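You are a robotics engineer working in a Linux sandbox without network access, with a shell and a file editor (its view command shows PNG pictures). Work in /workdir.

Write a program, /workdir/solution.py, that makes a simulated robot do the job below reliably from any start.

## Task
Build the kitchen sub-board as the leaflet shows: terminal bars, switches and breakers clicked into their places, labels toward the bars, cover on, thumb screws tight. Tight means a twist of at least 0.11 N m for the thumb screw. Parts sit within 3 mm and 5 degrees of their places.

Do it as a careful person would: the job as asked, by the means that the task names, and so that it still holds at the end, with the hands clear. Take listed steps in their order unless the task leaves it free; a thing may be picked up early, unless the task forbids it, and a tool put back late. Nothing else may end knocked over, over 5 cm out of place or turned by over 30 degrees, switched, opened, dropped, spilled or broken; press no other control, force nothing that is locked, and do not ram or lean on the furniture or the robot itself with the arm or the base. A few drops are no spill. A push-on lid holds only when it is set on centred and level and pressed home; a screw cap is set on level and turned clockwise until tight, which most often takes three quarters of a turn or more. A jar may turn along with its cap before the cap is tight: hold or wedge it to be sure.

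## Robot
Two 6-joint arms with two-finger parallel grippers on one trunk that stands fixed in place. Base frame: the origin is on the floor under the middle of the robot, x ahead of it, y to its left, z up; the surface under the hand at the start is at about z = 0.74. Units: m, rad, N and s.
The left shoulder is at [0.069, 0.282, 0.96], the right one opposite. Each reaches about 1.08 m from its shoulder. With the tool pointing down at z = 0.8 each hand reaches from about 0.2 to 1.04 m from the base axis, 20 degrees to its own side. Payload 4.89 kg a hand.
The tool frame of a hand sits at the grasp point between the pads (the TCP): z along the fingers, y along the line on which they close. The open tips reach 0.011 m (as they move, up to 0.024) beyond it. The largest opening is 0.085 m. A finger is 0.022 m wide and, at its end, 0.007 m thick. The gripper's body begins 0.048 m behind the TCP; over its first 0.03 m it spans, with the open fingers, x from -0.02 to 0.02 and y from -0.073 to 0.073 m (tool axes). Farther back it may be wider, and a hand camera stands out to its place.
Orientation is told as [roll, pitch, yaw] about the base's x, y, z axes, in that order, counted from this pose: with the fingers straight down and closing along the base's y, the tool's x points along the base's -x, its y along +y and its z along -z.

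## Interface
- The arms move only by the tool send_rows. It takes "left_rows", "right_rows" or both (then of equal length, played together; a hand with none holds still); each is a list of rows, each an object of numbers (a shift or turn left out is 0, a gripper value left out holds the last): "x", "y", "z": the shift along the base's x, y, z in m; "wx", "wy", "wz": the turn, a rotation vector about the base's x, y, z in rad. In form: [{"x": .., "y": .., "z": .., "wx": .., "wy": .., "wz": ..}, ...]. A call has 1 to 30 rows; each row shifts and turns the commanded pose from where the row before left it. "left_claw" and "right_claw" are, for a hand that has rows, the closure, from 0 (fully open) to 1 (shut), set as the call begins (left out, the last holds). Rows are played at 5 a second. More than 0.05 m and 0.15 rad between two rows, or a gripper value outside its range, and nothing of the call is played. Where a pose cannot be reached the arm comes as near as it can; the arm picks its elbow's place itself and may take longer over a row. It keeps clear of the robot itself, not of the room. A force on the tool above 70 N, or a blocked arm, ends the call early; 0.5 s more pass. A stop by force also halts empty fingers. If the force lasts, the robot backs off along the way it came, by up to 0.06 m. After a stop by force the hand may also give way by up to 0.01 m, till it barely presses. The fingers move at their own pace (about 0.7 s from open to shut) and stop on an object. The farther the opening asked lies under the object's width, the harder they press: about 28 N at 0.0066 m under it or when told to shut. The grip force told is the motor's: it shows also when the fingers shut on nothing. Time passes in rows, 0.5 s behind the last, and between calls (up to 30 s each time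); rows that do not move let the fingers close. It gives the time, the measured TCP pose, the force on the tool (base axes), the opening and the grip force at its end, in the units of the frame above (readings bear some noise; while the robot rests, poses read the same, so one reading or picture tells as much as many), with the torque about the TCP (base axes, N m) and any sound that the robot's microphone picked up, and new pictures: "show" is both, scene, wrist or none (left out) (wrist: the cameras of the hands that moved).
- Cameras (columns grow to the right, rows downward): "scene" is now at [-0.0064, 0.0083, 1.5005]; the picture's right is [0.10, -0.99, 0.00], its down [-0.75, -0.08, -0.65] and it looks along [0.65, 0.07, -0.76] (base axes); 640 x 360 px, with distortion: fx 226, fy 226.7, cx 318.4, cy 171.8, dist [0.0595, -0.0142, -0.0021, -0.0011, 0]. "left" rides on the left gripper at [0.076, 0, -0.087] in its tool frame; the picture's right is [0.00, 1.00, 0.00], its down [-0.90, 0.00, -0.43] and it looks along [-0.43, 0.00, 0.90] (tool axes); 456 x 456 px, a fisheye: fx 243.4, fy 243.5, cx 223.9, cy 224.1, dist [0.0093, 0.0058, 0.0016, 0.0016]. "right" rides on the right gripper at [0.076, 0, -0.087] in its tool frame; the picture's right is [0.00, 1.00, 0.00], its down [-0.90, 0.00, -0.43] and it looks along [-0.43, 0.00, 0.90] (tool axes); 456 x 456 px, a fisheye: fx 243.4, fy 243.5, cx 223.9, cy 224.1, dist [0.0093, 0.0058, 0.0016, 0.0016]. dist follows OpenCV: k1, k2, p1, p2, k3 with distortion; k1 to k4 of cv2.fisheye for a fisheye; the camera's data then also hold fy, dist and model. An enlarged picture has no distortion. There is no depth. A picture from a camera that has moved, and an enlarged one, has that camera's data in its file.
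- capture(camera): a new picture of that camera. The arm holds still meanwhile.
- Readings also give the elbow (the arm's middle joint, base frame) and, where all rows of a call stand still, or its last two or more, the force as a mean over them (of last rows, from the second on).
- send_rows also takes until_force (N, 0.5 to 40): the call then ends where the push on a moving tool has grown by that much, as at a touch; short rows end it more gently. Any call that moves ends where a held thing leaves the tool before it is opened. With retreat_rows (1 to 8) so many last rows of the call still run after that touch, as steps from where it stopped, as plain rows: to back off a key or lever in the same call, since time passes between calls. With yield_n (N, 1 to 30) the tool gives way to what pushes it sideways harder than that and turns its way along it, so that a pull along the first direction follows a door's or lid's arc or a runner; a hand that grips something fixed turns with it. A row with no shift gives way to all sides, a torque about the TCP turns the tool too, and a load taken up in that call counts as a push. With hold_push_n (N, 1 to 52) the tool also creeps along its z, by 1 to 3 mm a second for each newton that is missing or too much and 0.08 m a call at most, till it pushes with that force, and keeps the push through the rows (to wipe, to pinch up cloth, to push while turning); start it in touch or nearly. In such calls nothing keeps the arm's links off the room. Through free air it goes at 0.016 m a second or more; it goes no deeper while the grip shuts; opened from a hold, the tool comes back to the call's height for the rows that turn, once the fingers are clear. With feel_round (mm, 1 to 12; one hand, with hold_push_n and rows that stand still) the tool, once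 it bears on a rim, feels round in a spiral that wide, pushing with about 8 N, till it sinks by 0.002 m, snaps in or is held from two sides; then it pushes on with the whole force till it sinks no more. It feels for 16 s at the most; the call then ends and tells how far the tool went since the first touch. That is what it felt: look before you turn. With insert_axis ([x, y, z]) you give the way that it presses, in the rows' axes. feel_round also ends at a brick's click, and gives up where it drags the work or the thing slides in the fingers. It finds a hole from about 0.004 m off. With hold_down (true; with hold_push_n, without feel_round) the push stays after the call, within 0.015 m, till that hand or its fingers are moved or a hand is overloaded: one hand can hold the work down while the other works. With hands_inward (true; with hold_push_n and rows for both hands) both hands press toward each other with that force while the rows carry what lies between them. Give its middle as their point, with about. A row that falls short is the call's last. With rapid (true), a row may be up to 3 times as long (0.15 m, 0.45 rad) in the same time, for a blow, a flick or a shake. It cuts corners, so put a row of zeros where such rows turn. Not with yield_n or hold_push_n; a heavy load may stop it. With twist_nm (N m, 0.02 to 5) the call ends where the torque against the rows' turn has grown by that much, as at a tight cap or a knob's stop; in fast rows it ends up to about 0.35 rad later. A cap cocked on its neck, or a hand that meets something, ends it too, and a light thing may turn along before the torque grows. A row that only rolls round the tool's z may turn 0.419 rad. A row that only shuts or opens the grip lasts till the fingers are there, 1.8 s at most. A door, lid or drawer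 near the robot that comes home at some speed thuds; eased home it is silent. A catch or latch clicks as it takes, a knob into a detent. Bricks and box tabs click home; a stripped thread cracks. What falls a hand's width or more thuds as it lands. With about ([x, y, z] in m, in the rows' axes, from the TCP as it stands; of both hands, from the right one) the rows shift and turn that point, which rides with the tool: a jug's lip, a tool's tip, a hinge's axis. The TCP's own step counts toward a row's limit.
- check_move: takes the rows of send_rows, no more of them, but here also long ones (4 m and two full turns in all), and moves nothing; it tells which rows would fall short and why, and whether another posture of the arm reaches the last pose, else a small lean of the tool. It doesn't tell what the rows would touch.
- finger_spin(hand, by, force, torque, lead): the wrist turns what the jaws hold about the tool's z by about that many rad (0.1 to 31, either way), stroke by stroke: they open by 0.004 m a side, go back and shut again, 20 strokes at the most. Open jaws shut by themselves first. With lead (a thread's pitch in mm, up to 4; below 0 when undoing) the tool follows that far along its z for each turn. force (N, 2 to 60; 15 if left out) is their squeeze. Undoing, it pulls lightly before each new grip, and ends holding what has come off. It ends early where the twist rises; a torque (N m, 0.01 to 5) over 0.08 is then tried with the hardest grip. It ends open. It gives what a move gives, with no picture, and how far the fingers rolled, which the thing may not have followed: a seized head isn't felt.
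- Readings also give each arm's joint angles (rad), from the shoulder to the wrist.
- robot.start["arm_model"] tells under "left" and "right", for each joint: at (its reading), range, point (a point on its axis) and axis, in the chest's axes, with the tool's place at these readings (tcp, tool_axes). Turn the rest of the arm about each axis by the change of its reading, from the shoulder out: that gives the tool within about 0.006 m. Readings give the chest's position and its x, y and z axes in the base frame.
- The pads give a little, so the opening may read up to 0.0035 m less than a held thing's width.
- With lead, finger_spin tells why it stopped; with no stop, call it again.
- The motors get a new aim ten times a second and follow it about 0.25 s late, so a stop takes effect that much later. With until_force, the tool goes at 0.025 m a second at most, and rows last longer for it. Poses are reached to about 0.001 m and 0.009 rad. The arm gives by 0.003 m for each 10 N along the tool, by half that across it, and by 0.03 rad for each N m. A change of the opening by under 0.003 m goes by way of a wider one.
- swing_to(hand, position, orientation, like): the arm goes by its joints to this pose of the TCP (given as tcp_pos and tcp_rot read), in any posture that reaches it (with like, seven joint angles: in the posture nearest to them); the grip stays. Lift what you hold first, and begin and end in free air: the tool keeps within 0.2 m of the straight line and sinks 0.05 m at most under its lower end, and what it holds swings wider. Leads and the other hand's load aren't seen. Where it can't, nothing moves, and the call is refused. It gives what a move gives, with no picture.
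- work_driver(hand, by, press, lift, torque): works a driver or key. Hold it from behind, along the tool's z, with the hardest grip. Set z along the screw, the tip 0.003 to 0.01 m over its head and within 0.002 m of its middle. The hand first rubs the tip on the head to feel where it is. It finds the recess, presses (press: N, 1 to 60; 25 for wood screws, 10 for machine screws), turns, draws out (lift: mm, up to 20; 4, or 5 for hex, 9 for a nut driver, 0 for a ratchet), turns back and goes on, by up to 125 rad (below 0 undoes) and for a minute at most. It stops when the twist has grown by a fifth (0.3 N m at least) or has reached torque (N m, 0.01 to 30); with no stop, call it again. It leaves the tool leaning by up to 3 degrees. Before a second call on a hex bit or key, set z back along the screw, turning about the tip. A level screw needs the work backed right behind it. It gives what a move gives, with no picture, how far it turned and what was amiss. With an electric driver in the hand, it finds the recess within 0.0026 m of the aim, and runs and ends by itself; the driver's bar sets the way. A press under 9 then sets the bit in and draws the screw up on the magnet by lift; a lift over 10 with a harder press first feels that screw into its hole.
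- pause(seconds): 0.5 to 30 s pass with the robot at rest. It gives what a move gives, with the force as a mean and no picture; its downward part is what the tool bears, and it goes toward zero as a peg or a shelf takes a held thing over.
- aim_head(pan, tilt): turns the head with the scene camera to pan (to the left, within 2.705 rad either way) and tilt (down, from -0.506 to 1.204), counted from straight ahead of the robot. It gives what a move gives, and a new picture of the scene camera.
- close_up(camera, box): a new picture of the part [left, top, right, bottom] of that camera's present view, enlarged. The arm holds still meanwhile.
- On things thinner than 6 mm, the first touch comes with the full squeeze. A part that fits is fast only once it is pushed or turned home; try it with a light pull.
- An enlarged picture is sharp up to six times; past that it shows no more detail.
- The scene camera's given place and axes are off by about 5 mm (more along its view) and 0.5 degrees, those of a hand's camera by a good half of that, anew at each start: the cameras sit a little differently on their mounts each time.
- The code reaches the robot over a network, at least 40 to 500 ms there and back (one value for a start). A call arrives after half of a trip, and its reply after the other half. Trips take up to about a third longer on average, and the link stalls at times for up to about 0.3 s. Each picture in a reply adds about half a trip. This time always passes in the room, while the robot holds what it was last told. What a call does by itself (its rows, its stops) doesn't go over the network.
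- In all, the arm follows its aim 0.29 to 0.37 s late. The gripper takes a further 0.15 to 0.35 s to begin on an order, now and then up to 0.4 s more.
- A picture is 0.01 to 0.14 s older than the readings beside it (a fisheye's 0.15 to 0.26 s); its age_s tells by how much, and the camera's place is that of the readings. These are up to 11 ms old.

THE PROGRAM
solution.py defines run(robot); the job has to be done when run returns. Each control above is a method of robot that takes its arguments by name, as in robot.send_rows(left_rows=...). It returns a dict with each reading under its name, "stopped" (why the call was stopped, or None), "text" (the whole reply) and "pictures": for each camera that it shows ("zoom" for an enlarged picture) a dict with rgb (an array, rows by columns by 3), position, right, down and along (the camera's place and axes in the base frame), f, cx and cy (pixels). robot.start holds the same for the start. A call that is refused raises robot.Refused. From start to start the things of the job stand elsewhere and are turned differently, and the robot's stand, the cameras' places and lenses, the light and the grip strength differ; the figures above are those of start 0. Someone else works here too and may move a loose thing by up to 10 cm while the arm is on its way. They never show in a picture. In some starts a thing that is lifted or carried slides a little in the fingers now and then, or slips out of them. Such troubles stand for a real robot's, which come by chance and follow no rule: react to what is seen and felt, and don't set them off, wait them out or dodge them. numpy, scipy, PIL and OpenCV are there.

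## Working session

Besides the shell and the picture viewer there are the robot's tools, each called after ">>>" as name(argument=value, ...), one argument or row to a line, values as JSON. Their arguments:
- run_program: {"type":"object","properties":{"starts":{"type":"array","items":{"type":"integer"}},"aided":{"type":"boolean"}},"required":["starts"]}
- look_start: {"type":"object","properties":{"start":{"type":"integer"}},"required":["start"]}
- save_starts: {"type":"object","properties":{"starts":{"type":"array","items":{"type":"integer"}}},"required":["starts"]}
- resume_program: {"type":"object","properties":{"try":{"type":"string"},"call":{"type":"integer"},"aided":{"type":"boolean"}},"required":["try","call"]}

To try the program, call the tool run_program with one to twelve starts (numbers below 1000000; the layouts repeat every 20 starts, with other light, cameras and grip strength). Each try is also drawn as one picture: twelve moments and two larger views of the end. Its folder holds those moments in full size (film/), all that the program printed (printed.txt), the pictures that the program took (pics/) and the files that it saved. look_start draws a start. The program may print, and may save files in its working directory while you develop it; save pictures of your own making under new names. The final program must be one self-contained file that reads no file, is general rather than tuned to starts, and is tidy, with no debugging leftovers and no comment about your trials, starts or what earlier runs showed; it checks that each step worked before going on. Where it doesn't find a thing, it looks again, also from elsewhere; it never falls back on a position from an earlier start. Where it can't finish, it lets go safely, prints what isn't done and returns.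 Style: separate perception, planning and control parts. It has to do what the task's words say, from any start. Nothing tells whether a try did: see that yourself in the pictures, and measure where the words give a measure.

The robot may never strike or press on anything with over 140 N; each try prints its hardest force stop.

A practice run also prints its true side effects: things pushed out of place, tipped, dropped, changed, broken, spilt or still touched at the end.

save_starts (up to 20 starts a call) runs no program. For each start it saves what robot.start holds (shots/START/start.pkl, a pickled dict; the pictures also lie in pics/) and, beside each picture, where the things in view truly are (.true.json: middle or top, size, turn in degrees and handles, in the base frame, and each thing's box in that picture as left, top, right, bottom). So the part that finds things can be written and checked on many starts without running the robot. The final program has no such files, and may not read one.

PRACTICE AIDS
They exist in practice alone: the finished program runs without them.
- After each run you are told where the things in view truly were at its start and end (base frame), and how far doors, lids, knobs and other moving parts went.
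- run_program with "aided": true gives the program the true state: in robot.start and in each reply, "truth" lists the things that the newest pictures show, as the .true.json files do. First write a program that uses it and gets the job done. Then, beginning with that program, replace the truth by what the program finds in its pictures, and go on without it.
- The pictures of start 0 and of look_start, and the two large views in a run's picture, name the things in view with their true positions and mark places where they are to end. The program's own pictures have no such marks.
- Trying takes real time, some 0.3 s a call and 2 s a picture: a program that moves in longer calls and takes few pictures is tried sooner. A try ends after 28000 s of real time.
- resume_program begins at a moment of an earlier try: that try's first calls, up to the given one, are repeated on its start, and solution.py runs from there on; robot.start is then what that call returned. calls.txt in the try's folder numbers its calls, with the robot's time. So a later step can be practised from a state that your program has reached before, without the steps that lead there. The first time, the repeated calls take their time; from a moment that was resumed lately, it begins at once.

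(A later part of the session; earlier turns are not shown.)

>>> run_program(
  starts=[500,502,504,507,512,503,506,509,513,515,516,517],
  aided=true,
)

```text
start 500: the program ran to its end; ended at 44 s after 23 calls; force stops 0; side effects: none; picture: runs/021_start500/film.png
truly, at the start (base frame, m): sub-board back box middle [0.681, 0.075, 0.775], turned 96.0 degrees; sub-board cover middle [0.54, 0.423, 0.775], turned 5.0 degrees; red main switch middle [0.721, -0.328, 0.787], turned 98.0 degrees; grey trip switch middle [0.887, -0.251, 0.76], turned 98.0 degrees; purple hob breaker middle [0.591, -0.219, 0.787], turned -92.0 degrees; orange oven breaker middle [0.734, -0.163, 0.787], turned -92.0 degrees; teal socket breaker middle [0.589, -0.281, 0.787], turned -92.0 degrees; yellow light breaker middle [0.731, -0.225, 0.787], turned -92.0 degrees; blue terminal bar middle [0.863, 0.373, 0.752], turned 20.0 degrees; green terminal bar middle [0.825, 0.558, 0.752], turned 63.0 degrees; thumb screw middle [0.804, 0.474, 0.763], turned -64.0 degrees; thumb screw middle [0.795, 0.437, 0.763], turned -86.0 degrees; sub-board parts board middle [0.661, -0.222, 0.744], turned -92.0 degrees; sub-board parts board middle [0.675, 0.375, 0.753], turned -90.0 degrees
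truly, at the end (base frame, m): sub-board back box middle [0.681, 0.075, 0.775], turned 96.0 degrees; sub-board cover middle [0.54, 0.423, 0.775], turned 5.0 degrees; red main switch middle [0.721, -0.328, 0.787], turned 98.0 degrees; grey trip switch middle [0.887, -0.251, 0.76], turned 98.0 degrees; purple hob breaker middle [0.591, -0.219, 0.787], turned -92.0 degrees; orange oven breaker middle [0.734, -0.163, 0.787], turned -92.0 degrees; teal socket breaker middle [0.589, -0.281, 0.787], turned -92.0 degrees; yellow light breaker middle [0.731, -0.225, 0.787], turned -92.0 degrees; blue terminal bar middle [0.863, 0.373, 0.752], turned 20.0 degrees; green terminal bar middle [0.825, 0.558, 0.752], turned 63.0 degrees; thumb screw middle [0.804, 0.474, 0.763], turned -64.0 degrees; thumb screw middle [0.795, 0.437, 0.763], turned -86.0 degrees; blue hinge carton middle [0.58, -0.78, 0.749], turned 86.0 degrees
truly, parts that move: brown spares box tuck flap turns from 90 (shut) to 0 (open) degrees: -0 at the start, -0 to -0 on the way, -0 at the end; brown spares box left lid wing turns from 90 (shut) to 0 (open) degrees: 0 at the start, 0 to 0 on the way, 0 at the end; brown spares box lid turns from 90 (shut) to 0 (open) degrees: -0 at the start, -0 to -0 on the way, -0 at the end
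crash

start 502: the program ran to its end; ended at 45 s after 23 calls; force stops 0; side effects: none; picture: runs/021_start502/film.png
truly, at the start (base frame, m): sub-board back box middle [0.528, 0.126, 0.775], turned -164.0 degrees; sub-board cover middle [0.567, 0.425, 0.776], turned -90.0 degrees; red main switch middle [0.602, -0.35, 0.783], turned 133.0 degrees; grey trip switch middle [0.396, -0.226, 0.758], turned 22.0 degrees; purple hob breaker middle [0.539, -0.199, 0.787], turned -90.0 degrees; orange oven breaker middle [0.68, -0.138, 0.787], turned -90.0 degrees; teal socket breaker middle [0.539, -0.261, 0.787], turned -90.0 degrees; yellow light breaker middle [0.679, -0.2, 0.787], turned -90.0 degrees; blue terminal bar middle [0.852, 0.375, 0.752], turned -84.0 degrees; green terminal bar middle [0.387, 0.304, 0.752], turned -110.0 degrees; thumb screw middle [0.74, 0.358, 0.763], turned 41.0 degrees; thumb screw middle [0.682, 0.391, 0.763], turned -13.0 degrees; sub-board parts board middle [0.609, -0.199, 0.744], turned -90.0 degrees; brown spares box tuck flap middle [0.86, -0.468, 0.741], turned to -0.0 degrees (shut 90.0, open 0.0); brown spares box left lid wing middle [0.739, -0.559, 0.741], turned to 0.0 degrees (shut 90.0, open 0.0); sub-board parts board middle [0.625, 0.425, 0.753], turned -90.0 degrees
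truly, at the end (base frame, m): sub-board back box middle [0.528, 0.126, 0.775], turned -164.0 degrees; sub-board cover middle [0.567, 0.425, 0.776], turned -90.0 degrees; red main switch middle [0.602, -0.35, 0.783], turned 133.0 degrees; grey trip switch middle [0.396, -0.226, 0.758], turned 22.0 degrees; purple hob breaker middle [0.539, -0.199, 0.787], turned -90.0 degrees; orange oven breaker middle [0.68, -0.138, 0.787], turned -90.0 degrees; teal socket breaker middle [0.539, -0.261, 0.787], turned -90.0 degrees; yellow light breaker middle [0.679, -0.2, 0.787], turned -90.0 degrees; blue terminal bar middle [0.852, 0.375, 0.752], turned -84.0 degrees; green terminal bar middle [0.387, 0.304, 0.752], turned -110.0 degrees; thumb screw middle [0.74, 0.358, 0.763], turned 41.0 degrees; thumb screw middle [0.682, 0.391, 0.763], turned -13.0 degrees; blue hinge carton middle [0.53, -0.73, 0.749], turned 86.0 degrees; brown spares box left inner wall middle [0.651, -0.755, 0.741], turned to 0.0 degrees (shut 90.0, open 0.0)
truly, parts that move: brown spares box tuck flap turns from 90 (shut) to 0 (open) degrees: -0 at the start, -0 to -0 on the way, -0 at the end; brown spares box left lid wing turns from 90 (shut) to 0 (open) degrees: 0 at the start, 0 to 0 on the way, 0 at the end; brown spares box left inner wall turns from 90 (shut) to 0 (open) degrees: 0 at the start, 0 to 0 on the way, 0 at the end; brown spares box left wall top turns from 90 (shut) to 0 (open) degrees: 0 at the start, 0 to 0 on the way, 0 at the end; brown spares box lid turns from 90 (shut) to 0 (open) degrees: -0 at the start, -0 to -0 on the way, -0 at the end; brown spares box left back ear turns from 90 (shut) to 0 (open) degrees: 0 at the start, 0 to 0 on the way, 0 at the end
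crash

start 504: the program ran to its end; ended at 52 s after 23 calls; force stops 0; side effects: none; picture: runs/021_start504/film.png
truly, at the start (base frame, m): sub-board back box middle [0.552, 0.06, 0.775], turned 12.0 degrees; sub-board cover middle [0.493, 0.388, 0.776], turned -112.0 degrees; red main switch middle [0.818, -0.167, 0.778], turned -24.0 degrees; grey trip switch middle [0.514, -0.176, 0.787], turned 137.0 degrees; purple hob breaker middle [0.547, -0.249, 0.787], turned -89.0 degrees; orange oven breaker middle [0.686, -0.185, 0.787], turned -89.0 degrees; teal socket breaker middle [0.548, -0.311, 0.787], turned -89.0 degrees; yellow light breaker middle [0.687, -0.247, 0.787], turned -89.0 degrees; blue terminal bar middle [0.84, 0.384, 0.752], turned 25.0 degrees; green terminal bar middle [0.748, 0.348, 0.761], turned -168.0 degrees; thumb screw middle [0.717, 0.197, 0.749], turned -2.0 degrees; thumb screw middle [0.808, 0.497, 0.754], turned 6.0 degrees; sub-board parts board middle [0.617, -0.248, 0.744], turned -89.0 degrees; sub-board parts board middle [0.625, 0.375, 0.753], turned -90.0 degrees; brown spares box tuck flap middle [0.86, -0.518, 0.741], turned to -0.0 degrees (shut 90.0, open 0.0); brown spares box left lid wing middle [0.739, -0.609, 0.741], turned to 0.0 degrees (shut 90.0, open 0.0)
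truly, at the end (base frame, m): sub-board back box middle [0.552, 0.06, 0.775], turned 12.0 degrees; sub-board cover middle [0.493, 0.388, 0.776], turned -112.0 degrees; red main switch middle [0.818, -0.167, 0.778], turned -24.0 degrees; grey trip switch middle [0.514, -0.176, 0.787], turned 137.0 degrees; purple hob breaker middle [0.547, -0.249, 0.787], turned -89.0 degrees; orange oven breaker middle [0.686, -0.185, 0.787], turned -89.0 degrees; teal socket breaker middle [0.548, -0.311, 0.787], turned -89.0 degrees; yellow light breaker middle [0.687, -0.247, 0.787], turned -89.0 degrees; blue terminal bar middle [0.84, 0.384, 0.752], turned 25.0 degrees; green terminal bar middle [0.748, 0.348, 0.761], turned -168.0 degrees; thumb screw middle [0.717, 0.197, 0.749], turned -2.0 degrees; thumb screw middle [0.808, 0.497, 0.754], turned 6.0 degrees; blue hinge carton middle [0.53, -0.78, 0.749], turned 86.0 degrees; brown spares box left inner wall middle [0.651, -0.805, 0.741], turned to 0.0 degrees (shut 90.0, open 0.0)
truly, parts that move: brown spares box tuck flap turns from 90 (shut) to 0 (open) degrees: -0 at the start, -0 to -0 on the way, -0 at the end; brown spares box left lid wing turns from 90 (shut) to 0 (open) degrees: 0 at the start, 0 to 0 on the way, 0 at the end; brown spares box left inner wall turns from 90 (shut) to 0 (open) degrees: 0 at the start, 0 to 0 on the way, 0 at the end; brown spares box lid turns from 90 (shut) to 0 (open) degrees: -0 at the start, -0 to -0 on the way, -0 at the end
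crash

start 507: the program ran to its end; ended at 50 s after 23 calls; force stops 0; side effects: none; picture: runs/021_start507/film.png
truly, at the start (base frame, m): sub-board back box middle [0.549, -0.035, 0.775], turned 85.0 degrees; sub-board cover middle [0.496, 0.351, 0.776], turned -58.0 degrees; red main switch middle [0.833, -0.275, 0.758], turned 28.0 degrees; grey trip switch middle [0.463, -0.248, 0.784], turned 144.0 degrees; purple hob breaker middle [0.555, -0.335, 0.787], turned -90.0 degrees; orange oven breaker middle [0.695, -0.273, 0.787], turned -90.0 degrees; teal socket breaker middle [0.555, -0.397, 0.787], turned -90.0 degrees; yellow light breaker middle [0.695, -0.335, 0.787], turned -90.0 degrees; blue terminal bar middle [0.656, 0.234, 0.761], turned -101.0 degrees; green terminal bar middle [0.716, 0.096, 0.752], turned 79.0 degrees; thumb screw middle [0.635, 0.18, 0.763], turned 93.0 degrees; thumb screw middle [0.769, 0.364, 0.754], turned 47.0 degrees; sub-board parts board middle [0.599, 0.311, 0.753], turned -101.0 degrees; sub-board parts board middle [0.625, -0.335, 0.744], turned -90.0 degrees; sub-board leaflet middle [0.923, -0.006, 0.873], turned -86.0 degrees
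truly, at the end (base frame, m): sub-board back box middle [0.549, -0.035, 0.775], turned 85.0 degrees; sub-board cover middle [0.496, 0.351, 0.776], turned -58.0 degrees; red main switch middle [0.833, -0.275, 0.758], turned 28.0 degrees; grey trip switch middle [0.463, -0.248, 0.784], turned 144.0 degrees; purple hob breaker middle [0.555, -0.335, 0.787], turned -90.0 degrees; orange oven breaker middle [0.695, -0.273, 0.787], turned -90.0 degrees; teal socket breaker middle [0.555, -0.397, 0.787], turned -90.0 degrees; yellow light breaker middle [0.695, -0.335, 0.787], turned -90.0 degrees; blue terminal bar middle [0.656, 0.234, 0.761], turned -101.0 degrees; green terminal bar middle [0.716, 0.096, 0.752], turned 79.0 degrees; thumb screw middle [0.635, 0.18, 0.763], turned 93.0 degrees; thumb screw middle [0.769, 0.364, 0.754], turned 47.0 degrees; blue hinge carton middle [0.53, -0.88, 0.749], turned 86.0 degrees
truly, parts that move: brown spares box tuck flap turns from 90 (shut) to 0 (open) degrees: -0 at the start, -0 to -0 on the way, -0 at the end; brown spares box lid turns from 90 (shut) to 0 (open) degrees: -0 at the start, -0 to -0 on the way, -0 at the end
crash

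start 512: the program ran to its end; ended at 46 s after 23 calls; force stops 0; side effects: none; picture: runs/021_start512/film.png
truly, at the start (base frame, m): sub-board back box middle [0.533, 0.172, 0.775], turned 66.0 degrees; sub-board cover middle [0.598, 0.505, 0.776], turned 179.0 degrees; red main switch middle [0.687, -0.293, 0.784], turned -8.0 degrees; grey trip switch middle [0.929, -0.175, 0.76], turned -180.0 degrees; purple hob breaker middle [0.639, -0.152, 0.787], turned -86.0 degrees; orange oven breaker middle [0.774, -0.08, 0.787], turned -86.0 degrees; teal socket breaker middle [0.644, -0.214, 0.787], turned -86.0 degrees; yellow light breaker middle [0.779, -0.142, 0.787], turned -86.0 degrees; blue terminal bar middle [0.761, 0.136, 0.752], turned 84.0 degrees; green terminal bar middle [0.866, 0.191, 0.752], turned -57.0 degrees; thumb screw middle [0.805, 0.472, 0.763], turned -2.0 degrees; thumb screw middle [0.798, 0.649, 0.754], turned -34.0 degrees; sub-board parts board middle [0.709, -0.147, 0.744], turned -86.0 degrees; sub-board parts board middle [0.725, 0.475, 0.753], turned -90.0 degrees; sub-board leaflet middle [1.012, 0.22, 0.873], turned -89.0 degrees
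truly, at the end (base frame, m): sub-board back box middle [0.533, 0.172, 0.775], turned 66.0 degrees; sub-board cover middle [0.598, 0.505, 0.776], turned 179.0 degrees; red main switch middle [0.687, -0.293, 0.784], turned -8.0 degrees; grey trip switch middle [0.929, -0.175, 0.76], turned -180.0 degrees; purple hob breaker middle [0.639, -0.152, 0.787], turned -86.0 degrees; orange oven breaker middle [0.774, -0.08, 0.787], turned -86.0 degrees; teal socket breaker middle [0.644, -0.214, 0.787], turned -86.0 degrees; yellow light breaker middle [0.779, -0.142, 0.787], turned -86.0 degrees; blue terminal bar middle [0.761, 0.136, 0.752], turned 84.0 degrees; green terminal bar middle [0.866, 0.191, 0.752], turned -57.0 degrees; thumb screw middle [0.805, 0.472, 0.763], turned -2.0 degrees; thumb screw middle [0.798, 0.649, 0.754], turned -34.0 degrees; blue hinge carton middle [0.63, -0.68, 0.749], turned 86.0 degrees
truly, parts that move: brown spares box left lid wing turns from 90 (shut) to 0 (open) degrees: 0 at the start, 0 to 0 on the way, 0 at the end; brown spares box left back ear turns from 90 (shut) to 0 (open) degrees: 0 at the start, 0 to 0 on the way, 0 at the end; brown spares box tuck flap turns from 90 (shut) to 0 (open) degrees: -0 at the start, -0 to -0 on the way, -0 at the end; brown spares box lid turns from 90 (shut) to 0 (open) degrees: -0 at the start, -0 to -0 on the way, -0 at the end
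crash

start 503: the program ran to its end; ended at 43 s after 23 calls; force stops 0; side effects: none; picture: runs/021_start503/film.png
truly, at the start (base frame, m): sub-board back box middle [0.627, -0.033, 0.775], turned -110.0 degrees; sub-board cover middle [0.592, 0.28, 0.776], turned 104.0 degrees; red main switch middle [0.721, -0.443, 0.787], turned 157.0 degrees; grey trip switch middle [0.533, -0.464, 0.787], turned 75.0 degrees; purple hob breaker middle [0.585, -0.36, 0.787], turned -85.0 degrees; orange oven breaker middle [0.719, -0.286, 0.787], turned -85.0 degrees; teal socket breaker middle [0.591, -0.422, 0.787], turned -85.0 degrees; yellow light breaker middle [0.725, -0.348, 0.787], turned -85.0 degrees; blue terminal bar middle [0.812, 0.206, 0.761], turned 3.0 degrees; green terminal bar middle [0.844, 0.282, 0.758], turned -136.0 degrees; thumb screw middle [0.753, 0.441, 0.754], turned -177.0 degrees; thumb screw middle [0.872, 0.207, 0.754], turned 102.0 degrees; sub-board parts board middle [0.655, -0.354, 0.744], turned -85.0 degrees; sub-board parts board middle [0.675, 0.275, 0.753], turned -90.0 degrees
truly, at the end (base frame, m): sub-board back box middle [0.627, -0.033, 0.775], turned -110.0 degrees; sub-board cover middle [0.592, 0.28, 0.776], turned 104.0 degrees; red main switch middle [0.721, -0.443, 0.787], turned 157.0 degrees; grey trip switch middle [0.533, -0.464, 0.787], turned 75.0 degrees; purple hob breaker middle [0.585, -0.36, 0.787], turned -85.0 degrees; orange oven breaker middle [0.719, -0.286, 0.787], turned -85.0 degrees; teal socket breaker middle [0.591, -0.422, 0.787], turned -85.0 degrees; yellow light breaker middle [0.725, -0.348, 0.787], turned -85.0 degrees; blue terminal bar middle [0.812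, 0.206, 0.761], turned 3.0 degrees; green terminal bar middle [0.844, 0.282, 0.758], turned -136.0 degrees; thumb screw middle [0.753, 0.441, 0.754], turned -177.0 degrees; thumb screw middle [0.872, 0.207, 0.754], turned 102.0 degrees; blue hinge carton middle [0.58, -0.88, 0.749], turned 86.0 degrees
truly, parts that move: brown spares box tuck flap turns from 90 (shut) to 0 (open) degrees: -0 at the start, -0 to -0 on the way, -0 at the end; brown spares box left lid wing turns from 90 (shut) to 0 (open) degrees: 0 at the start, 0 to 0 on the way, 0 at the end
crash

start 506: the program ran to its end; ended at 46 s after 23 calls; force stops 0; side effects: none; picture: runs/021_start506/film.png
truly, at the start (base frame, m): sub-board back box middle [0.554, 0.074, 0.775], turned -80.0 degrees; sub-board cover middle [0.557, 0.389, 0.776], turned -16.0 degrees; red main switch middle [0.624, -0.405, 0.784], turned 28.0 degrees; grey trip switch middle [0.684, -0.14, 0.787], turned -86.0 degrees; purple hob breaker middle [0.597, -0.256, 0.787], turned -88.0 degrees; orange oven breaker middle [0.735, -0.19, 0.787], turned -88.0 degrees; teal socket breaker middle [0.598, -0.318, 0.787], turned -88.0 degrees; yellow light breaker middle [0.736, -0.252, 0.787], turned -88.0 degrees; blue terminal bar middle [0.786, 0.235, 0.76], turned 67.0 degrees; green terminal bar middle [0.901, 0.493, 0.752], turned -71.0 degrees; thumb screw middle [0.771, 0.361, 0.763], turned 69.0 degrees; thumb screw middle [0.873, 0.324, 0.754], turned -133.0 degrees; sub-board parts board middle [0.666, -0.254, 0.744], turned -88.0 degrees; sub-board parts board middle [0.661, 0.365, 0.753], turned -90.0 degrees
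truly, at the end (base frame, m): sub-board back box middle [0.554, 0.074, 0.775], turned -80.0 degrees; sub-board cover middle [0.557, 0.389, 0.776], turned -16.0 degrees; red main switch middle [0.624, -0.405, 0.784], turned 28.0 degrees; grey trip switch middle [0.684, -0.14, 0.787], turned -86.0 degrees; purple hob breaker middle [0.597, -0.256, 0.787], turned -88.0 degrees; orange oven breaker middle [0.735, -0.19, 0.787], turned -88.0 degrees; teal socket breaker middle [0.598, -0.318, 0.787], turned -88.0 degrees; yellow light breaker middle [0.736, -0.252, 0.787], turned -88.0 degrees; blue terminal bar middle [0.786, 0.235, 0.76], turned 67.0 degrees; green terminal bar middle [0.901, 0.493, 0.752], turned -71.0 degrees; thumb screw middle [0.771, 0.361, 0.763], turned 69.0 degrees; thumb screw middle [0.873, 0.324, 0.754], turned -133.0 degrees; blue hinge carton middle [0.58, -0.78, 0.749], turned 86.0 degrees
truly, parts that move: brown spares box tuck flap turns from 90 (shut) to 0 (open) degrees: -0 at the start, -0 to -0 on the way, -0 at the end; brown spares box left lid wing turns from 90 (shut) to 0 (open) degrees: 0 at the start, 0 to 0 on the way, 0 at the end; brown spares box lid turns from 90 (shut) to 0 (open) degrees: -0 at the start, -0 to -0 on the way, -0 at the end
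crash

start 509: the program ran to its end; ended at 46 s after 23 calls; force stops 0; side effects: none; picture: runs/021_start509/film.png
truly, at the start (base frame, m): sub-board back box middle [0.588, 0.023, 0.775], turned -174.0 degrees; sub-board cover middle [0.596, 0.391, 0.776], turned 45.0 degrees; red main switch middle [0.733, -0.469, 0.778], turned -91.0 degrees; grey trip switch middle [0.577, -0.2, 0.787], turned 145.0 degrees; purple hob breaker middle [0.587, -0.306, 0.787], turned -85.0 degrees; orange oven breaker middle [0.721, -0.232, 0.787], turned -85.0 degrees; teal socket breaker middle [0.592, -0.368, 0.787], turned -85.0 degrees; yellow light breaker middle [0.726, -0.293, 0.787], turned -85.0 degrees; blue terminal bar middle [0.788, 0.072, 0.752], turned 6.0 degrees; green terminal bar middle [0.756, 0.182, 0.758], turned 81.0 degrees; thumb screw middle [0.778, 0.324, 0.763], turned -177.0 degrees; thumb screw middle [0.845, 0.342, 0.754], turned 2.0 degrees; sub-board parts board middle [0.664, 0.329, 0.753], turned -90.0 degrees; sub-board parts board middle [0.656, -0.3, 0.744], turned -85.0 degrees; sub-board leaflet middle [0.937, 0.036, 0.873], turned -90.0 degrees
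truly, at the end (base frame, m): sub-board back box middle [0.588, 0.023, 0.775], turned -174.0 degrees; sub-board cover middle [0.596, 0.391, 0.776], turned 45.0 degrees; red main switch middle [0.733, -0.469, 0.778], turned -91.0 degrees; grey trip switch middle [0.577, -0.2, 0.787], turned 145.0 degrees; purple hob breaker middle [0.587, -0.306, 0.787], turned -85.0 degrees; orange oven breaker middle [0.721, -0.232, 0.787], turned -85.0 degrees; teal socket breaker middle [0.592, -0.368, 0.787], turned -85.0 degrees; yellow light breaker middle [0.726, -0.293, 0.787], turned -85.0 degrees; blue terminal bar middle [0.788, 0.072, 0.752], turned 6.0 degrees; green terminal bar middle [0.756, 0.182, 0.758], turned 81.0 degrees; thumb screw middle [0.778, 0.324, 0.763], turned -177.0 degrees; thumb screw middle [0.845, 0.342, 0.754], turned 2.0 degrees; blue hinge carton middle [0.58, -0.83, 0.749], turned 86.0 degrees
truly, parts that move: brown spares box tuck flap turns from 90 (shut) to 0 (open) degrees: -0 at the start, -0 to -0 on the way, -0 at the end; brown spares box left lid wing turns from 90 (shut) to 0 (open) degrees: 0 at the start, 0 to 0 on the way, 0 at the end
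crash

start 513: the program ran to its end; ended at 44 s after 23 calls; force stops 0; side effects: none; picture: runs/021_start513/film.png
truly, at the start (base frame, m): sub-board back box middle [0.553, 0.068, 0.775], turned 179.0 degrees; sub-board cover middle [0.496, 0.415, 0.775], turned -62.0 degrees; red main switch middle [0.589, -0.137, 0.787], turned 71.0 degrees; grey trip switch middle [0.801, -0.299, 0.778], turned 0.0 degrees; purple hob breaker middle [0.555, -0.235, 0.787], turned -90.0 degrees; orange oven breaker middle [0.695, -0.173, 0.787], turned -90.0 degrees; teal socket breaker middle [0.555, -0.297, 0.787], turned -90.0 degrees; yellow light breaker middle [0.695, -0.235, 0.787], turned -90.0 degrees; blue terminal bar middle [0.425, 0.226, 0.752], turned -13.0 degrees; green terminal bar middle [0.715, 0.28, 0.761], turned 77.0 degrees; thumb screw middle [0.674, 0.441, 0.763], turned -64.0 degrees; thumb screw middle [0.524, 0.233, 0.754], turned 176.0 degrees; sub-board parts board middle [0.625, -0.235, 0.744], turned -90.0 degrees; sub-board parts board middle [0.625, 0.375, 0.753], turned -90.0 degrees; brown spares box left lid wing middle [0.739, -0.609, 0.741], turned to 0.0 degrees (shut 90.0, open 0.0); sub-board leaflet middle [0.92, 0.036, 0.873], turned -87.0 degrees
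truly, at the end (base frame, m): sub-board back box middle [0.553, 0.068, 0.775], turned 179.0 degrees; sub-board cover middle [0.496, 0.415, 0.775], turned -62.0 degrees; red main switch middle [0.589, -0.137, 0.787], turned 71.0 degrees; grey trip switch middle [0.801, -0.299, 0.778], turned 0.0 degrees; purple hob breaker middle [0.555, -0.235, 0.787], turned -90.0 degrees; orange oven breaker middle [0.695, -0.173, 0.787], turned -90.0 degrees; teal socket breaker middle [0.555, -0.297, 0.787], turned -90.0 degrees; yellow light breaker middle [0.695, -0.235, 0.787], turned -90.0 degrees; blue terminal bar middle [0.425, 0.226, 0.752], turned -13.0 degrees; green terminal bar middle [0.715, 0.28, 0.761], turned 77.0 degrees; thumb screw middle [0.674, 0.441, 0.763], turned -64.0 degrees; thumb screw middle [0.524, 0.233, 0.754], turned 176.0 degrees; blue hinge carton middle [0.53, -0.78, 0.749], turned 86.0 degrees; brown spares box left inner wall middle [0.651, -0.805, 0.741], turned to 0.0 degrees (shut 90.0, open 0.0)
truly, parts that move: brown spares box left lid wing turns from 90 (shut) to 0 (open) degrees: 0 at the start, 0 to 0 on the way, 0 at the end; brown spares box left inner wall turns from 90 (shut) to 0 (open) degrees: 0 at the start, 0 to 0 on the way, 0 at the end; brown spares box tuck flap turns from 90 (shut) to 0 (open) degrees: -0 at the start, -0 to -0 on the way, -0 at the end; brown spares box lid turns from 90 (shut) to 0 (open) degrees: -0 at the start, -0 to -0 on the way, -0 at the end
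crash

start 515: the program ran to its end; ended at 44 s after 23 calls; force stops 0; side effects: none; picture: runs/021_start515/film.png
truly, at the start (base frame, m): sub-board back box middle [0.609, 0.053, 0.775], turned -94.0 degrees; sub-board cover middle [0.537, 0.34, 0.776], turned -169.0 degrees; red main switch middle [0.634, -0.385, 0.784], turned 38.0 degrees; grey trip switch middle [0.588, -0.19, 0.787], turned -81.0 degrees; purple hob breaker middle [0.547, -0.254, 0.787], turned -87.0 degrees; orange oven breaker middle [0.684, -0.185, 0.787], turned -87.0 degrees; teal socket breaker middle [0.551, -0.316, 0.787], turned -87.0 degrees; yellow light breaker middle [0.687, -0.247, 0.787], turned -87.0 degrees; blue terminal bar middle [0.686, 0.557, 0.752], turned -9.0 degrees; green terminal bar middle [0.906, 0.422, 0.752], turned -41.0 degrees; thumb screw middle [0.638, 0.481, 0.763], turned 83.0 degrees; thumb screw middle [0.788, 0.454, 0.754], turned -27.0 degrees; sub-board parts board middle [0.617, -0.251, 0.744], turned -87.0 degrees; sub-board parts board middle [0.625, 0.375, 0.753], turned -90.0 degrees; sub-board leaflet middle [0.908, 0.122, 0.873], turned -93.0 degrees
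truly, at the end (base frame, m): sub-board back box middle [0.609, 0.053, 0.775], turned -94.0 degrees; sub-board cover middle [0.537, 0.34, 0.776], turned -169.0 degrees; red main switch middle [0.634, -0.385, 0.784], turned 38.0 degrees; grey trip switch middle [0.588, -0.19, 0.787], turned -81.0 degrees; purple hob breaker middle [0.547, -0.254, 0.787], turned -87.0 degrees; orange oven breaker middle [0.684, -0.185, 0.787], turned -87.0 degrees; teal socket breaker middle [0.551, -0.316, 0.787], turned -87.0 degrees; yellow light breaker middle [0.687, -0.247, 0.787], turned -87.0 degrees; blue terminal bar middle [0.686, 0.557, 0.752], turned -9.0 degrees; green terminal bar middle [0.906, 0.422, 0.752], turned -41.0 degrees; thumb screw middle [0.638, 0.481, 0.763], turned 83.0 degrees; thumb screw middle [0.788, 0.454, 0.754], turned -27.0 degrees; blue hinge carton middle [0.53, -0.78, 0.749], turned 86.0 degrees
truly, parts that move: brown spares box left inner wall turns from 90 (shut) to 0 (open) degrees: 0 at the start, 0 to 0 on the way, 0 at the end; brown spares box tuck flap turns from 90 (shut) to 0 (open) degrees: -0 at the start, -0 to -0 on the way, -0 at the end; brown spares box lid turns from 90 (shut) to 0 (open) degrees: -0 at the start, -0 to -0 on the way, -0 at the end; brown spares box left lid wing turns from 90 (shut) to 0 (open) degrees: 0 at the start, 0 to 0 on the way, 0 at the end
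crash

start 516: the program ran to its end; ended at 47 s after 23 calls; force stops 0; side effects: none; picture: runs/021_start516/film.png
truly, at the start (base frame, m): sub-board back box middle [0.577, 0.061, 0.775], turned -88.0 degrees; sub-board cover middle [0.452, 0.427, 0.775], turned -67.0 degrees; red main switch middle [0.547, -0.374, 0.784], turned 38.0 degrees; grey trip switch middle [0.442, -0.311, 0.784], turned 123.0 degrees; purple hob breaker middle [0.547, -0.229, 0.787], turned -92.0 degrees; orange oven breaker middle [0.689, -0.172, 0.787], turned -92.0 degrees; teal socket breaker middle [0.545, -0.291, 0.787], turned -92.0 degrees; yellow light breaker middle [0.687, -0.234, 0.787], turned -92.0 degrees; blue terminal bar middle [0.73, 0.47, 0.761], turned 92.0 degrees; green terminal bar middle [0.61, 0.521, 0.761], turned -139.0 degrees; thumb screw middle [0.705, 0.156, 0.754], turned -24.0 degrees; thumb screw middle [0.523, 0.251, 0.754], turned -160.0 degrees; sub-board parts board middle [0.617, -0.232, 0.744], turned -92.0 degrees; sub-board parts board middle [0.605, 0.402, 0.753], turned -82.0 degrees; sub-board leaflet middle [0.921, 0.085, 0.873], turned -91.0 degrees
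truly, at the end (base frame, m): sub-board back box middle [0.577, 0.061, 0.775], turned -88.0 degrees; sub-board cover middle [0.452, 0.427, 0.775], turned -67.0 degrees; red main switch middle [0.547, -0.374, 0.784], turned 38.0 degrees; grey trip switch middle [0.442, -0.311, 0.784], turned 123.0 degrees; purple hob breaker middle [0.547, -0.229, 0.787], turned -92.0 degrees; orange oven breaker middle [0.689, -0.172, 0.787], turned -92.0 degrees; teal socket breaker middle [0.545, -0.291, 0.787], turned -92.0 degrees; yellow light breaker middle [0.687, -0.234, 0.787], turned -92.0 degrees; blue terminal bar middle [0.73, 0.47, 0.761], turned 92.0 degrees; green terminal bar middle [0.61, 0.521, 0.761], turned -139.0 degrees; thumb screw middle [0.705, 0.156, 0.754], turned -24.0 degrees; thumb screw middle [0.523, 0.251, 0.754], turned -160.0 degrees; blue hinge carton middle [0.53, -0.78, 0.749], turned 86.0 degrees; brown spares box left inner wall middle [0.651, -0.805, 0.741], turned to 0.0 degrees (shut 90.0, open 0.0)
truly, parts that move: brown spares box tuck flap turns from 90 (shut) to 0 (open) degrees: -0 at the start, -0 to -0 on the way, -0 at the end; brown spares box lid turns from 90 (shut) to 0 (open) degrees: -0 at the start, -0 to -0 on the way, -0 at the end; brown spares box left lid wing turns from 90 (shut) to 0 (open) degrees: 0 at the start, 0 to 0 on the way, 0 at the end; brown spares box left inner wall turns from 90 (shut) to 0 (open) degrees: 0 at the start, 0 to 0 on the way, 0 at the end
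crash

start 517: the program ran to its end; ended at 47 s after 23 calls; force stops 0; side effects: none; picture: runs/021_start517/film.png
truly, at the start (base frame, m): sub-board back box middle [0.646, -0.004, 0.775], turned -168.0 degrees; sub-board cover middle [0.562, 0.332, 0.776], turned 6.0 degrees; red main switch middle [0.633, -0.451, 0.778], turned 70.0 degrees; grey trip switch middle [0.821, -0.447, 0.778], turned 102.0 degrees; purple hob breaker middle [0.595, -0.269, 0.787], turned -92.0 degrees; orange oven breaker middle [0.738, -0.213, 0.787], turned -92.0 degrees; teal socket breaker middle [0.592, -0.331, 0.787], turned -92.0 degrees; yellow light breaker middle [0.735, -0.275, 0.787], turned -92.0 degrees; blue terminal bar middle [0.872, 0.457, 0.752], turned 63.0 degrees; green terminal bar middle [0.823, 0.318, 0.761], turned 7.0 degrees; thumb screw middle [0.667, 0.176, 0.754], turned -36.0 degrees; thumb screw middle [0.585, 0.165, 0.754], turned 28.0 degrees; sub-board parts board middle [0.665, -0.272, 0.744], turned -92.0 degrees; sub-board parts board middle [0.668, 0.333, 0.753], turned -89.0 degrees
truly, at the end (base frame, m): sub-board back box middle [0.646, -0.004, 0.775], turned -168.0 degrees; sub-board cover middle [0.562, 0.332, 0.776], turned 6.0 degrees; red main switch middle [0.633, -0.451, 0.778], turned 70.0 degrees; grey trip switch middle [0.821, -0.447, 0.778], turned 102.0 degrees; purple hob breaker middle [0.595, -0.269, 0.787], turned -92.0 degrees; orange oven breaker middle [0.738, -0.213, 0.787], turned -92.0 degrees; teal socket breaker middle [0.592, -0.331, 0.787], turned -92.0 degrees; yellow light breaker middle [0.735, -0.275, 0.787], turned -92.0 degrees; blue terminal bar middle [0.872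, 0.457, 0.752], turned 63.0 degrees; green terminal bar middle [0.823, 0.318, 0.761], turned 7.0 degrees; thumb screw middle [0.667, 0.176, 0.754], turned -36.0 degrees; thumb screw middle [0.585, 0.165, 0.754], turned 28.0 degrees; blue hinge carton middle [0.58, -0.83, 0.749], turned 86.0 degrees
truly, parts that move: brown spares box tuck flap turns from 90 (shut) to 0 (open) degrees: -0 at the start, -0 to -0 on the way, -0 at the end; brown spares box left lid wing turns from 90 (shut) to 0 (open) degrees: 0 at the start, 0 to 0 on the way, 0 at the end; brown spares box lid turns from 90 (shut) to 0 (open) degrees: -0 at the start, -0 to -0 on the way, -0 at the end
crash
```

```bash
cd /workdir; tail -30 runs/021_start500/log.txt; echo; cat runs/021_start500/printed.txt | tail -30; wc -l src/*.py dev/*.py
```

```text
 23    44   spot back box e0.71 c0.67 s1.0 [681.6 71.1 778.1] y96.5 t0.2 | true d[0.6 -3.9 3.1] y96 t0 13s
 23    44 Traceback (most recent call last):
  File "solution.py", line 2148, in run
    try: _run(Spy(robot))
         ~~~~^^^^^^^^^^^^
  File "solution.py", line 2042, in run
    job.build()
    ~~~~~~~~~^^
  File "solution.py", line 2019, in build
    self.take_stock()
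    ~~~~~~~~~~~~~~~^^
  File "solution.py", line 1773, in take_stock
    scene.search_stand(stand, views + head_views)
    ~~~~~~~~~~~~~~~~~~^^^^^^^^^^^^^^^^^^^^^^^^^^^
  File "solution.py", line 977, in search_stand
    fit = self.best_fit_at(stand, sights, spot, rough=True)
  File "solution.py", line 2095, in g
    if after: after(r, time.process_time() - t0, *a, **k)
              ~~~~~^^^^^^^^^^^^^^^^^^^^^^^^^^^^^^^^^^^^^^
TypeError: <lambda>() got an unexpected keyword argument 'rough'

 23    44 cpu 36 wall 179

crash
   232 src/a_geometry.py
   182 src/b_models.py
   370 src/c_perception.py
   266 src/d_scene.py
   394 src/e_planning.py
   166 src/f_control.py
   424 src/g_job.py
    18 dev/arm1.py
    35 dev/cov1.py
    31 dev/cov2.py
   105 dev/log.py
    18 dev/reach.py
     2 dev/res.py
    20 dev/strip.py
    27 dev/survey0.py
  2290 total
```

```bash
cd /workdir; cat dev/log.py; cat dev/strip.py; cat tools/build.py
```

```text
import pickle, time, traceback, os
LOG = dict(views=[], truth={}, t=0.0, n=globals().get('RESUME_N', 0), job=None, wall=time.time(), cpu=time.process_time())
def say(*a):
    with open('log.txt', 'a') as f:
        print('%3d %5.0f' % (LOG['n'], LOG['t']), *a, file=f)
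def r1(v, k=1e3, n=1): return '[' + ' '.join('%.*f' % (n, x * k) for x in np.ravel(v)) + ']'
TRUE = {'back box': 'sub-board back box', 'cover': 'sub-board cover', 'main switch': 'red main switch', 'trip switch': 'grey trip switch', 'hob breaker': 'purple hob breaker', 'oven breaker': 'orange oven breaker', 'socket breaker': 'teal socket breaker', 'light breaker': 'yellow light breaker', 'first thumb screw': 'thumb screw', 'second thumb screw': 'thumb screw'}
def versus(name, shape, pose):
    if pose is None: return 'None'
    m = apply(pose, shape.middle if name != 'back box' else (0, 0, 0.0355)); yaw = np.degrees(np.arctan2(pose[1, 0], pose[0, 0])); tilt = np.degrees(np.arccos(np.clip(pose[2, 2], -1, 1)))
    s = '%s y%.1f t%.1f' % (r1(m), yaw, tilt)
    ts = LOG['truth'].get(TRUE.get(name, name))
    if ts:
        t = min(ts, key=lambda t: np.linalg.norm(m - t['centre']))
        s += ' | true d%s y%.0f t%.0f' % (r1(m - t['centre']), t['yaw'], t['tilt'])
    return s
class Spy:
    def __init__(self, robot):
        self._r = robot; self.start = robot.start; self.Refused = robot.Refused; self._truth(robot.start)
    def _truth(self, o):
        t = o.get('truth') or []; t = t if isinstance(t, list) else t.get('things', [])
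        if t:
            LOG['truth'] = {}
            for k in t:
                if 'size' in k: LOG['truth'].setdefault(k['name'], []).append(k)
    def __getattr__(self, name):
        f = getattr(self._r, name)
        def call(**k):
            o = f(**k); LOG['n'] += 1; LOG['t'] = o.get('t', LOG['t']); self._truth(o)
            if name in ('send_rows', 'finger_spin'):
                h = k.get('hand') or ('left' if 'left_rows' in k else 'right')
                opts = {a: (round(b, 2) if isinstance(b, float) else b) for a, b in k.items() if not a.endswith('rows') and a != 'hand'}
                if opts or o.get('stopped') or o.get('heard') or LOG.get('all'):
                    say('   ', h[0], len(k.get(h + '_rows', [])), opts, r1(o[h + '_tcp_pos']), 'F', r1(o[h + '_force'], 1, 0), 'Tz %.2f' % o[h + '_wrist_torque'][2], 'w%.1f' % (o[h + '_opening'] * 1e3), 'g%.0f' % o[h + '_gripper_force'], str(o.get('stopped') or '').replace(' (%s hand)' % h, '').replace('stopped in row ', '').replace('the force on the tool', 'F')[:int(LOG.get('w', 40))], o.get('heard') or '')
            return o
        return call
def wrap(owner, name, after=None, before=None):
    get = (lambda: owner[name]) if isinstance(owner, dict) else (lambda: getattr(owner, name))
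    f = get()
    def g(*a, **k):
        if before: before(*a, **k)
        t0 = time.process_time()
        try: r = f(*a, **k)
        except Setback as e:
            if not getattr(e, 'said', 0): say('!!', name, e); e.said = 1
            raise
        if after: after(r, time.process_time() - t0, *a, **k)
        return r
    if isinstance(owner, dict): owner[name] = g
    else: setattr(owner, name, g)
def name_of(shape):
    s = LOG['job'].scene
    return next((t.name for t in [s.box, *s.parts, *s.stands, *s.boards, s.block] if t.shape is shape), '?')
def fit_text(f, shape): return 'e%.2f c%.2f s%.1f %s' % (f.edges, f.colours, f.seen, versus(name_of(shape), shape, f.pose))
def keep_view(v, dt, who, *a):
    job = LOG['job']; s = job.scene; v.number = len(LOG['views'])
    hand = getattr(who, 'name', 'scene')
    if hand != 'scene':
        pass
    LOG['views'].append(dict(n=LOG['n'], hand=hand, png=cv2.imencode('.png', v.rgb.astype(np.uint8))[1], stated=v.stated, f=v.f, centre=v.centre, tool=getattr(who, 'pose', None), opening=getattr(who, 'opening', None),
        load=getattr(getattr(who, 'load', None), 'name', None), before={t.name: t.pose for t in s.known()}, fitted=[p.name for p in s.fitted], truth=LOG['truth'], fits=[]))
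def said_fit(f, dt, sights, shape, *a):
    ns = [s.view.number for s in sights]
    for n in ns: LOG['views'][n]['fits'].append((name_of(shape), f.pose, f.edges, f.colours))
    say('  see', name_of(shape)[:9], 'v%s' % (ns[0] if len(ns) == 1 else len(ns) * '*'), fit_text(f, shape))
def said_plan(p, dt, planner, *a):
    part = planner.part
    t = part.pose @ p.tool
    say('  plan', p.arm.name, 'seat' if p.to_seat else 'DOWN at ' + r1(p.target[:3, 3], n=0), 'w%.0f/%.0f' % (p.width * 1e3, p.opening * 1e3), 'tcp', r1(p.tool[:3, 3], n=0), 'z', r1(p.tool[:3, 2], 1, 2), 'lean %.2f/%.2f' % (lean(t), lean(p.target @ p.tool)), 'roll %.1f/%.1f' % (p.arm.roll(t), p.arm.roll(p.target @ p.tool)), '%.0fs' % dt)
G = globals()
wrap(Hand, 'look', keep_view); wrap(Head, 'look', keep_view)
wrap(G, 'follow_up', said_fit); wrap(Planner, 'first_transfer', said_plan); wrap(G, 'route')
wrap(Scene, 'best_fit_at', lambda f, dt, s, th, *a: say('  spot', th.name[:9], fit_text(f, th.shape), '%.0fs' % dt))
wrap(Scene, 'search_block', lambda f, dt, s, *a: say('  block', fit_text(f, s.block.shape)))
wrap(Scene, 'calibrate', lambda ok, dt, s, cam, vs: say('  cal', ok, len(vs), r1(step_between(frame(), cam.correction)), versus('back box', s.box.shape, s.box.pose)))
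wrap(Scene, 'track_held', lambda ok, dt, s, part, v, tool: say('  held', ok, r1(step_between(part._before, part.pose)[:3] @ tool[:3, :3]), r1(step_between(part._before, part.pose)[3:] @ tool[:3, :3], n=0)), lambda s, part, v, tool: setattr(part, '_before', part.pose))
wrap(Scene, 'join', lambda ok, dt, s, part: part.pose is not None and say('  JOIN', part.name, r1(step_between(s.seat_of(part, part.pose), inv(s.box.pose) @ part.pose))))
wrap(Job, 'push_home', lambda ok, dt, j, hand, goal, *a: say('  push', ok, r1(step_between(goal, hand.pose))))
wrap(Hand, 'press', lambda r, dt, h, z, f: say('  pressed %.1f' % ((h.pose[2, 3] - z) * 1e3), r1(step_between(h.load.seat, inv(LOG['job'].scene.box.pose) @ h.load.pose)[:3])))
for n in ('grasp', 'insert', 'set_down', 'recover', 'find', 'check_load', 'tighten', 'fit', 'calibrate'):
    if hasattr(Job, n): wrap(Job, n, before=(lambda n: lambda *a, **k: say(' ', n.upper()))(n) if n in ('set_down', 'recover', 'find', 'tighten') else None)
def save_state(job, tag):
    s = job.scene
    state = dict(poses={t.name: t.pose for t in [s.box, *s.parts, *s.stands, *s.boards, s.block]}, fitted=[p.name for p in s.fitted], table_z=s.table_z, cams={n: (h.camera.correction, h.camera.table) for n, h in job.hands.items()}, head=job.head.camera.table, mounts={n: h.mount for n, h in job.hands.items()})
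    LOG.setdefault('states', {})[LOG['n']] = (tag, state)
wrap(Job, 'persist', before=lambda j, what, *a: (say('==', what), save_state(j, what)))
_init = Job.__init__
def _job_init(self, robot):
    LOG['job'] = self; _init(self, robot)
    if 'RESUME' in G:
        st = pickle.loads(bytes.fromhex(RESUME)); s = self.scene; s.table_z = st['table_z']
        for t in [s.box, *s.parts, *s.stands, *s.boards, s.block]: t.pose = None if st['poses'][t.name] is None else np.array(st['poses'][t.name])
        for p in s.parts:
            if p.name in st['fitted']: s.join(p)
        for n, h in self.hands.items(): h.camera.correction, h.camera.table = map(np.array, st['cams'][n])
        self.take_stock = lambda: None
Job.__init__ = _job_init
_run = run
def run(robot):
    try: _run(Spy(robot))
    except Exception:
        say(traceback.format_exc()); print('crash')
    finally:
        save_state(LOG['job'], 'end'); say('cpu %.0f wall %.0f' % (time.process_time() - LOG['cpu'], time.time() - LOG['wall']))
        pickle.dump({k: v for k, v in LOG.items() if k != 'job'}, open('log.pkl', 'wb'))
_tighten = Job.tighten
def _probe(self, screw):
    _tighten(self, screw)
    y = self.scene.box.pose[1, 3]
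    if screw is not self.scene.parts[-1] or not LOG.get('probe'): return
    for screw, sign, twists in ((self.scene.parts[-1], -1, (0.06, 0.09, 0.12, 0.15, 0.18, 0.22)), (self.scene.parts[-2], 1, (0.17, 0.2, 0.25, 0.3, 0.4, 0.5, 0.7))):
        arm, tool = plan_turning(self.scene, screw, [h.arm for h in self.hands.values()]); hand = self.use(arm.name); grip = self.scene.box.pose @ tool
        self.travel(hand, shift(z=0.03) @ grip); hand.spread(SCREW_HEAD + 5 * MM); hand.feel(grip, 4); say('== probe', sign)
        for t in twists:
            st = hand.stroke(grip, sign * 0.8, SCREW_HEAD, t, 0.03); a = step_between(grip @ turn(-Z * sign * 0.4), hand.pose)[5]
            hand._send([STILL] * 4); say('  probe', t, st, 'angle %.3f' % a, 'twist %.3f' % hand.twist)
            if not st: break
        hand.roll_to(grip, SCREW_HEAD + 5 * MM); hand.follow([shift(z=0.03) @ hand.aim])
Job.tighten = _probe
_run2 = run
def run(robot):
    t = next(k for k in robot.start['truth'] if 'back box' in k['name'])
    LOG['probe'] = any(abs(t['centre'][0] - x) < 0.002 and abs(t['centre'][1] - y) < 0.002 for x, y in PROBES)
    _run2(robot)
PROBES = [(0.554, 0.074), (0.553, 0.068)]
import glob,sys
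"""build.py [dev files...] : joins src/*.py (and dev/<name>.py) into solution.py"""
parts=[open(f).read().strip('\n') for f in sorted(glob.glob('/workdir/src/*.py'))]
core='\n\n\n'.join(parts)+'\n'
open('/workdir/tools/core.py','w').write(core)
extra=''.join('\n\n'+open(f'/workdir/dev/{n}.py').read() for n in sys.argv[1:] if n!='-')
if '-' not in sys.argv: open('/workdir/solution.py','w').write(core+extra)
compile(core+extra,'solution.py','exec')
```

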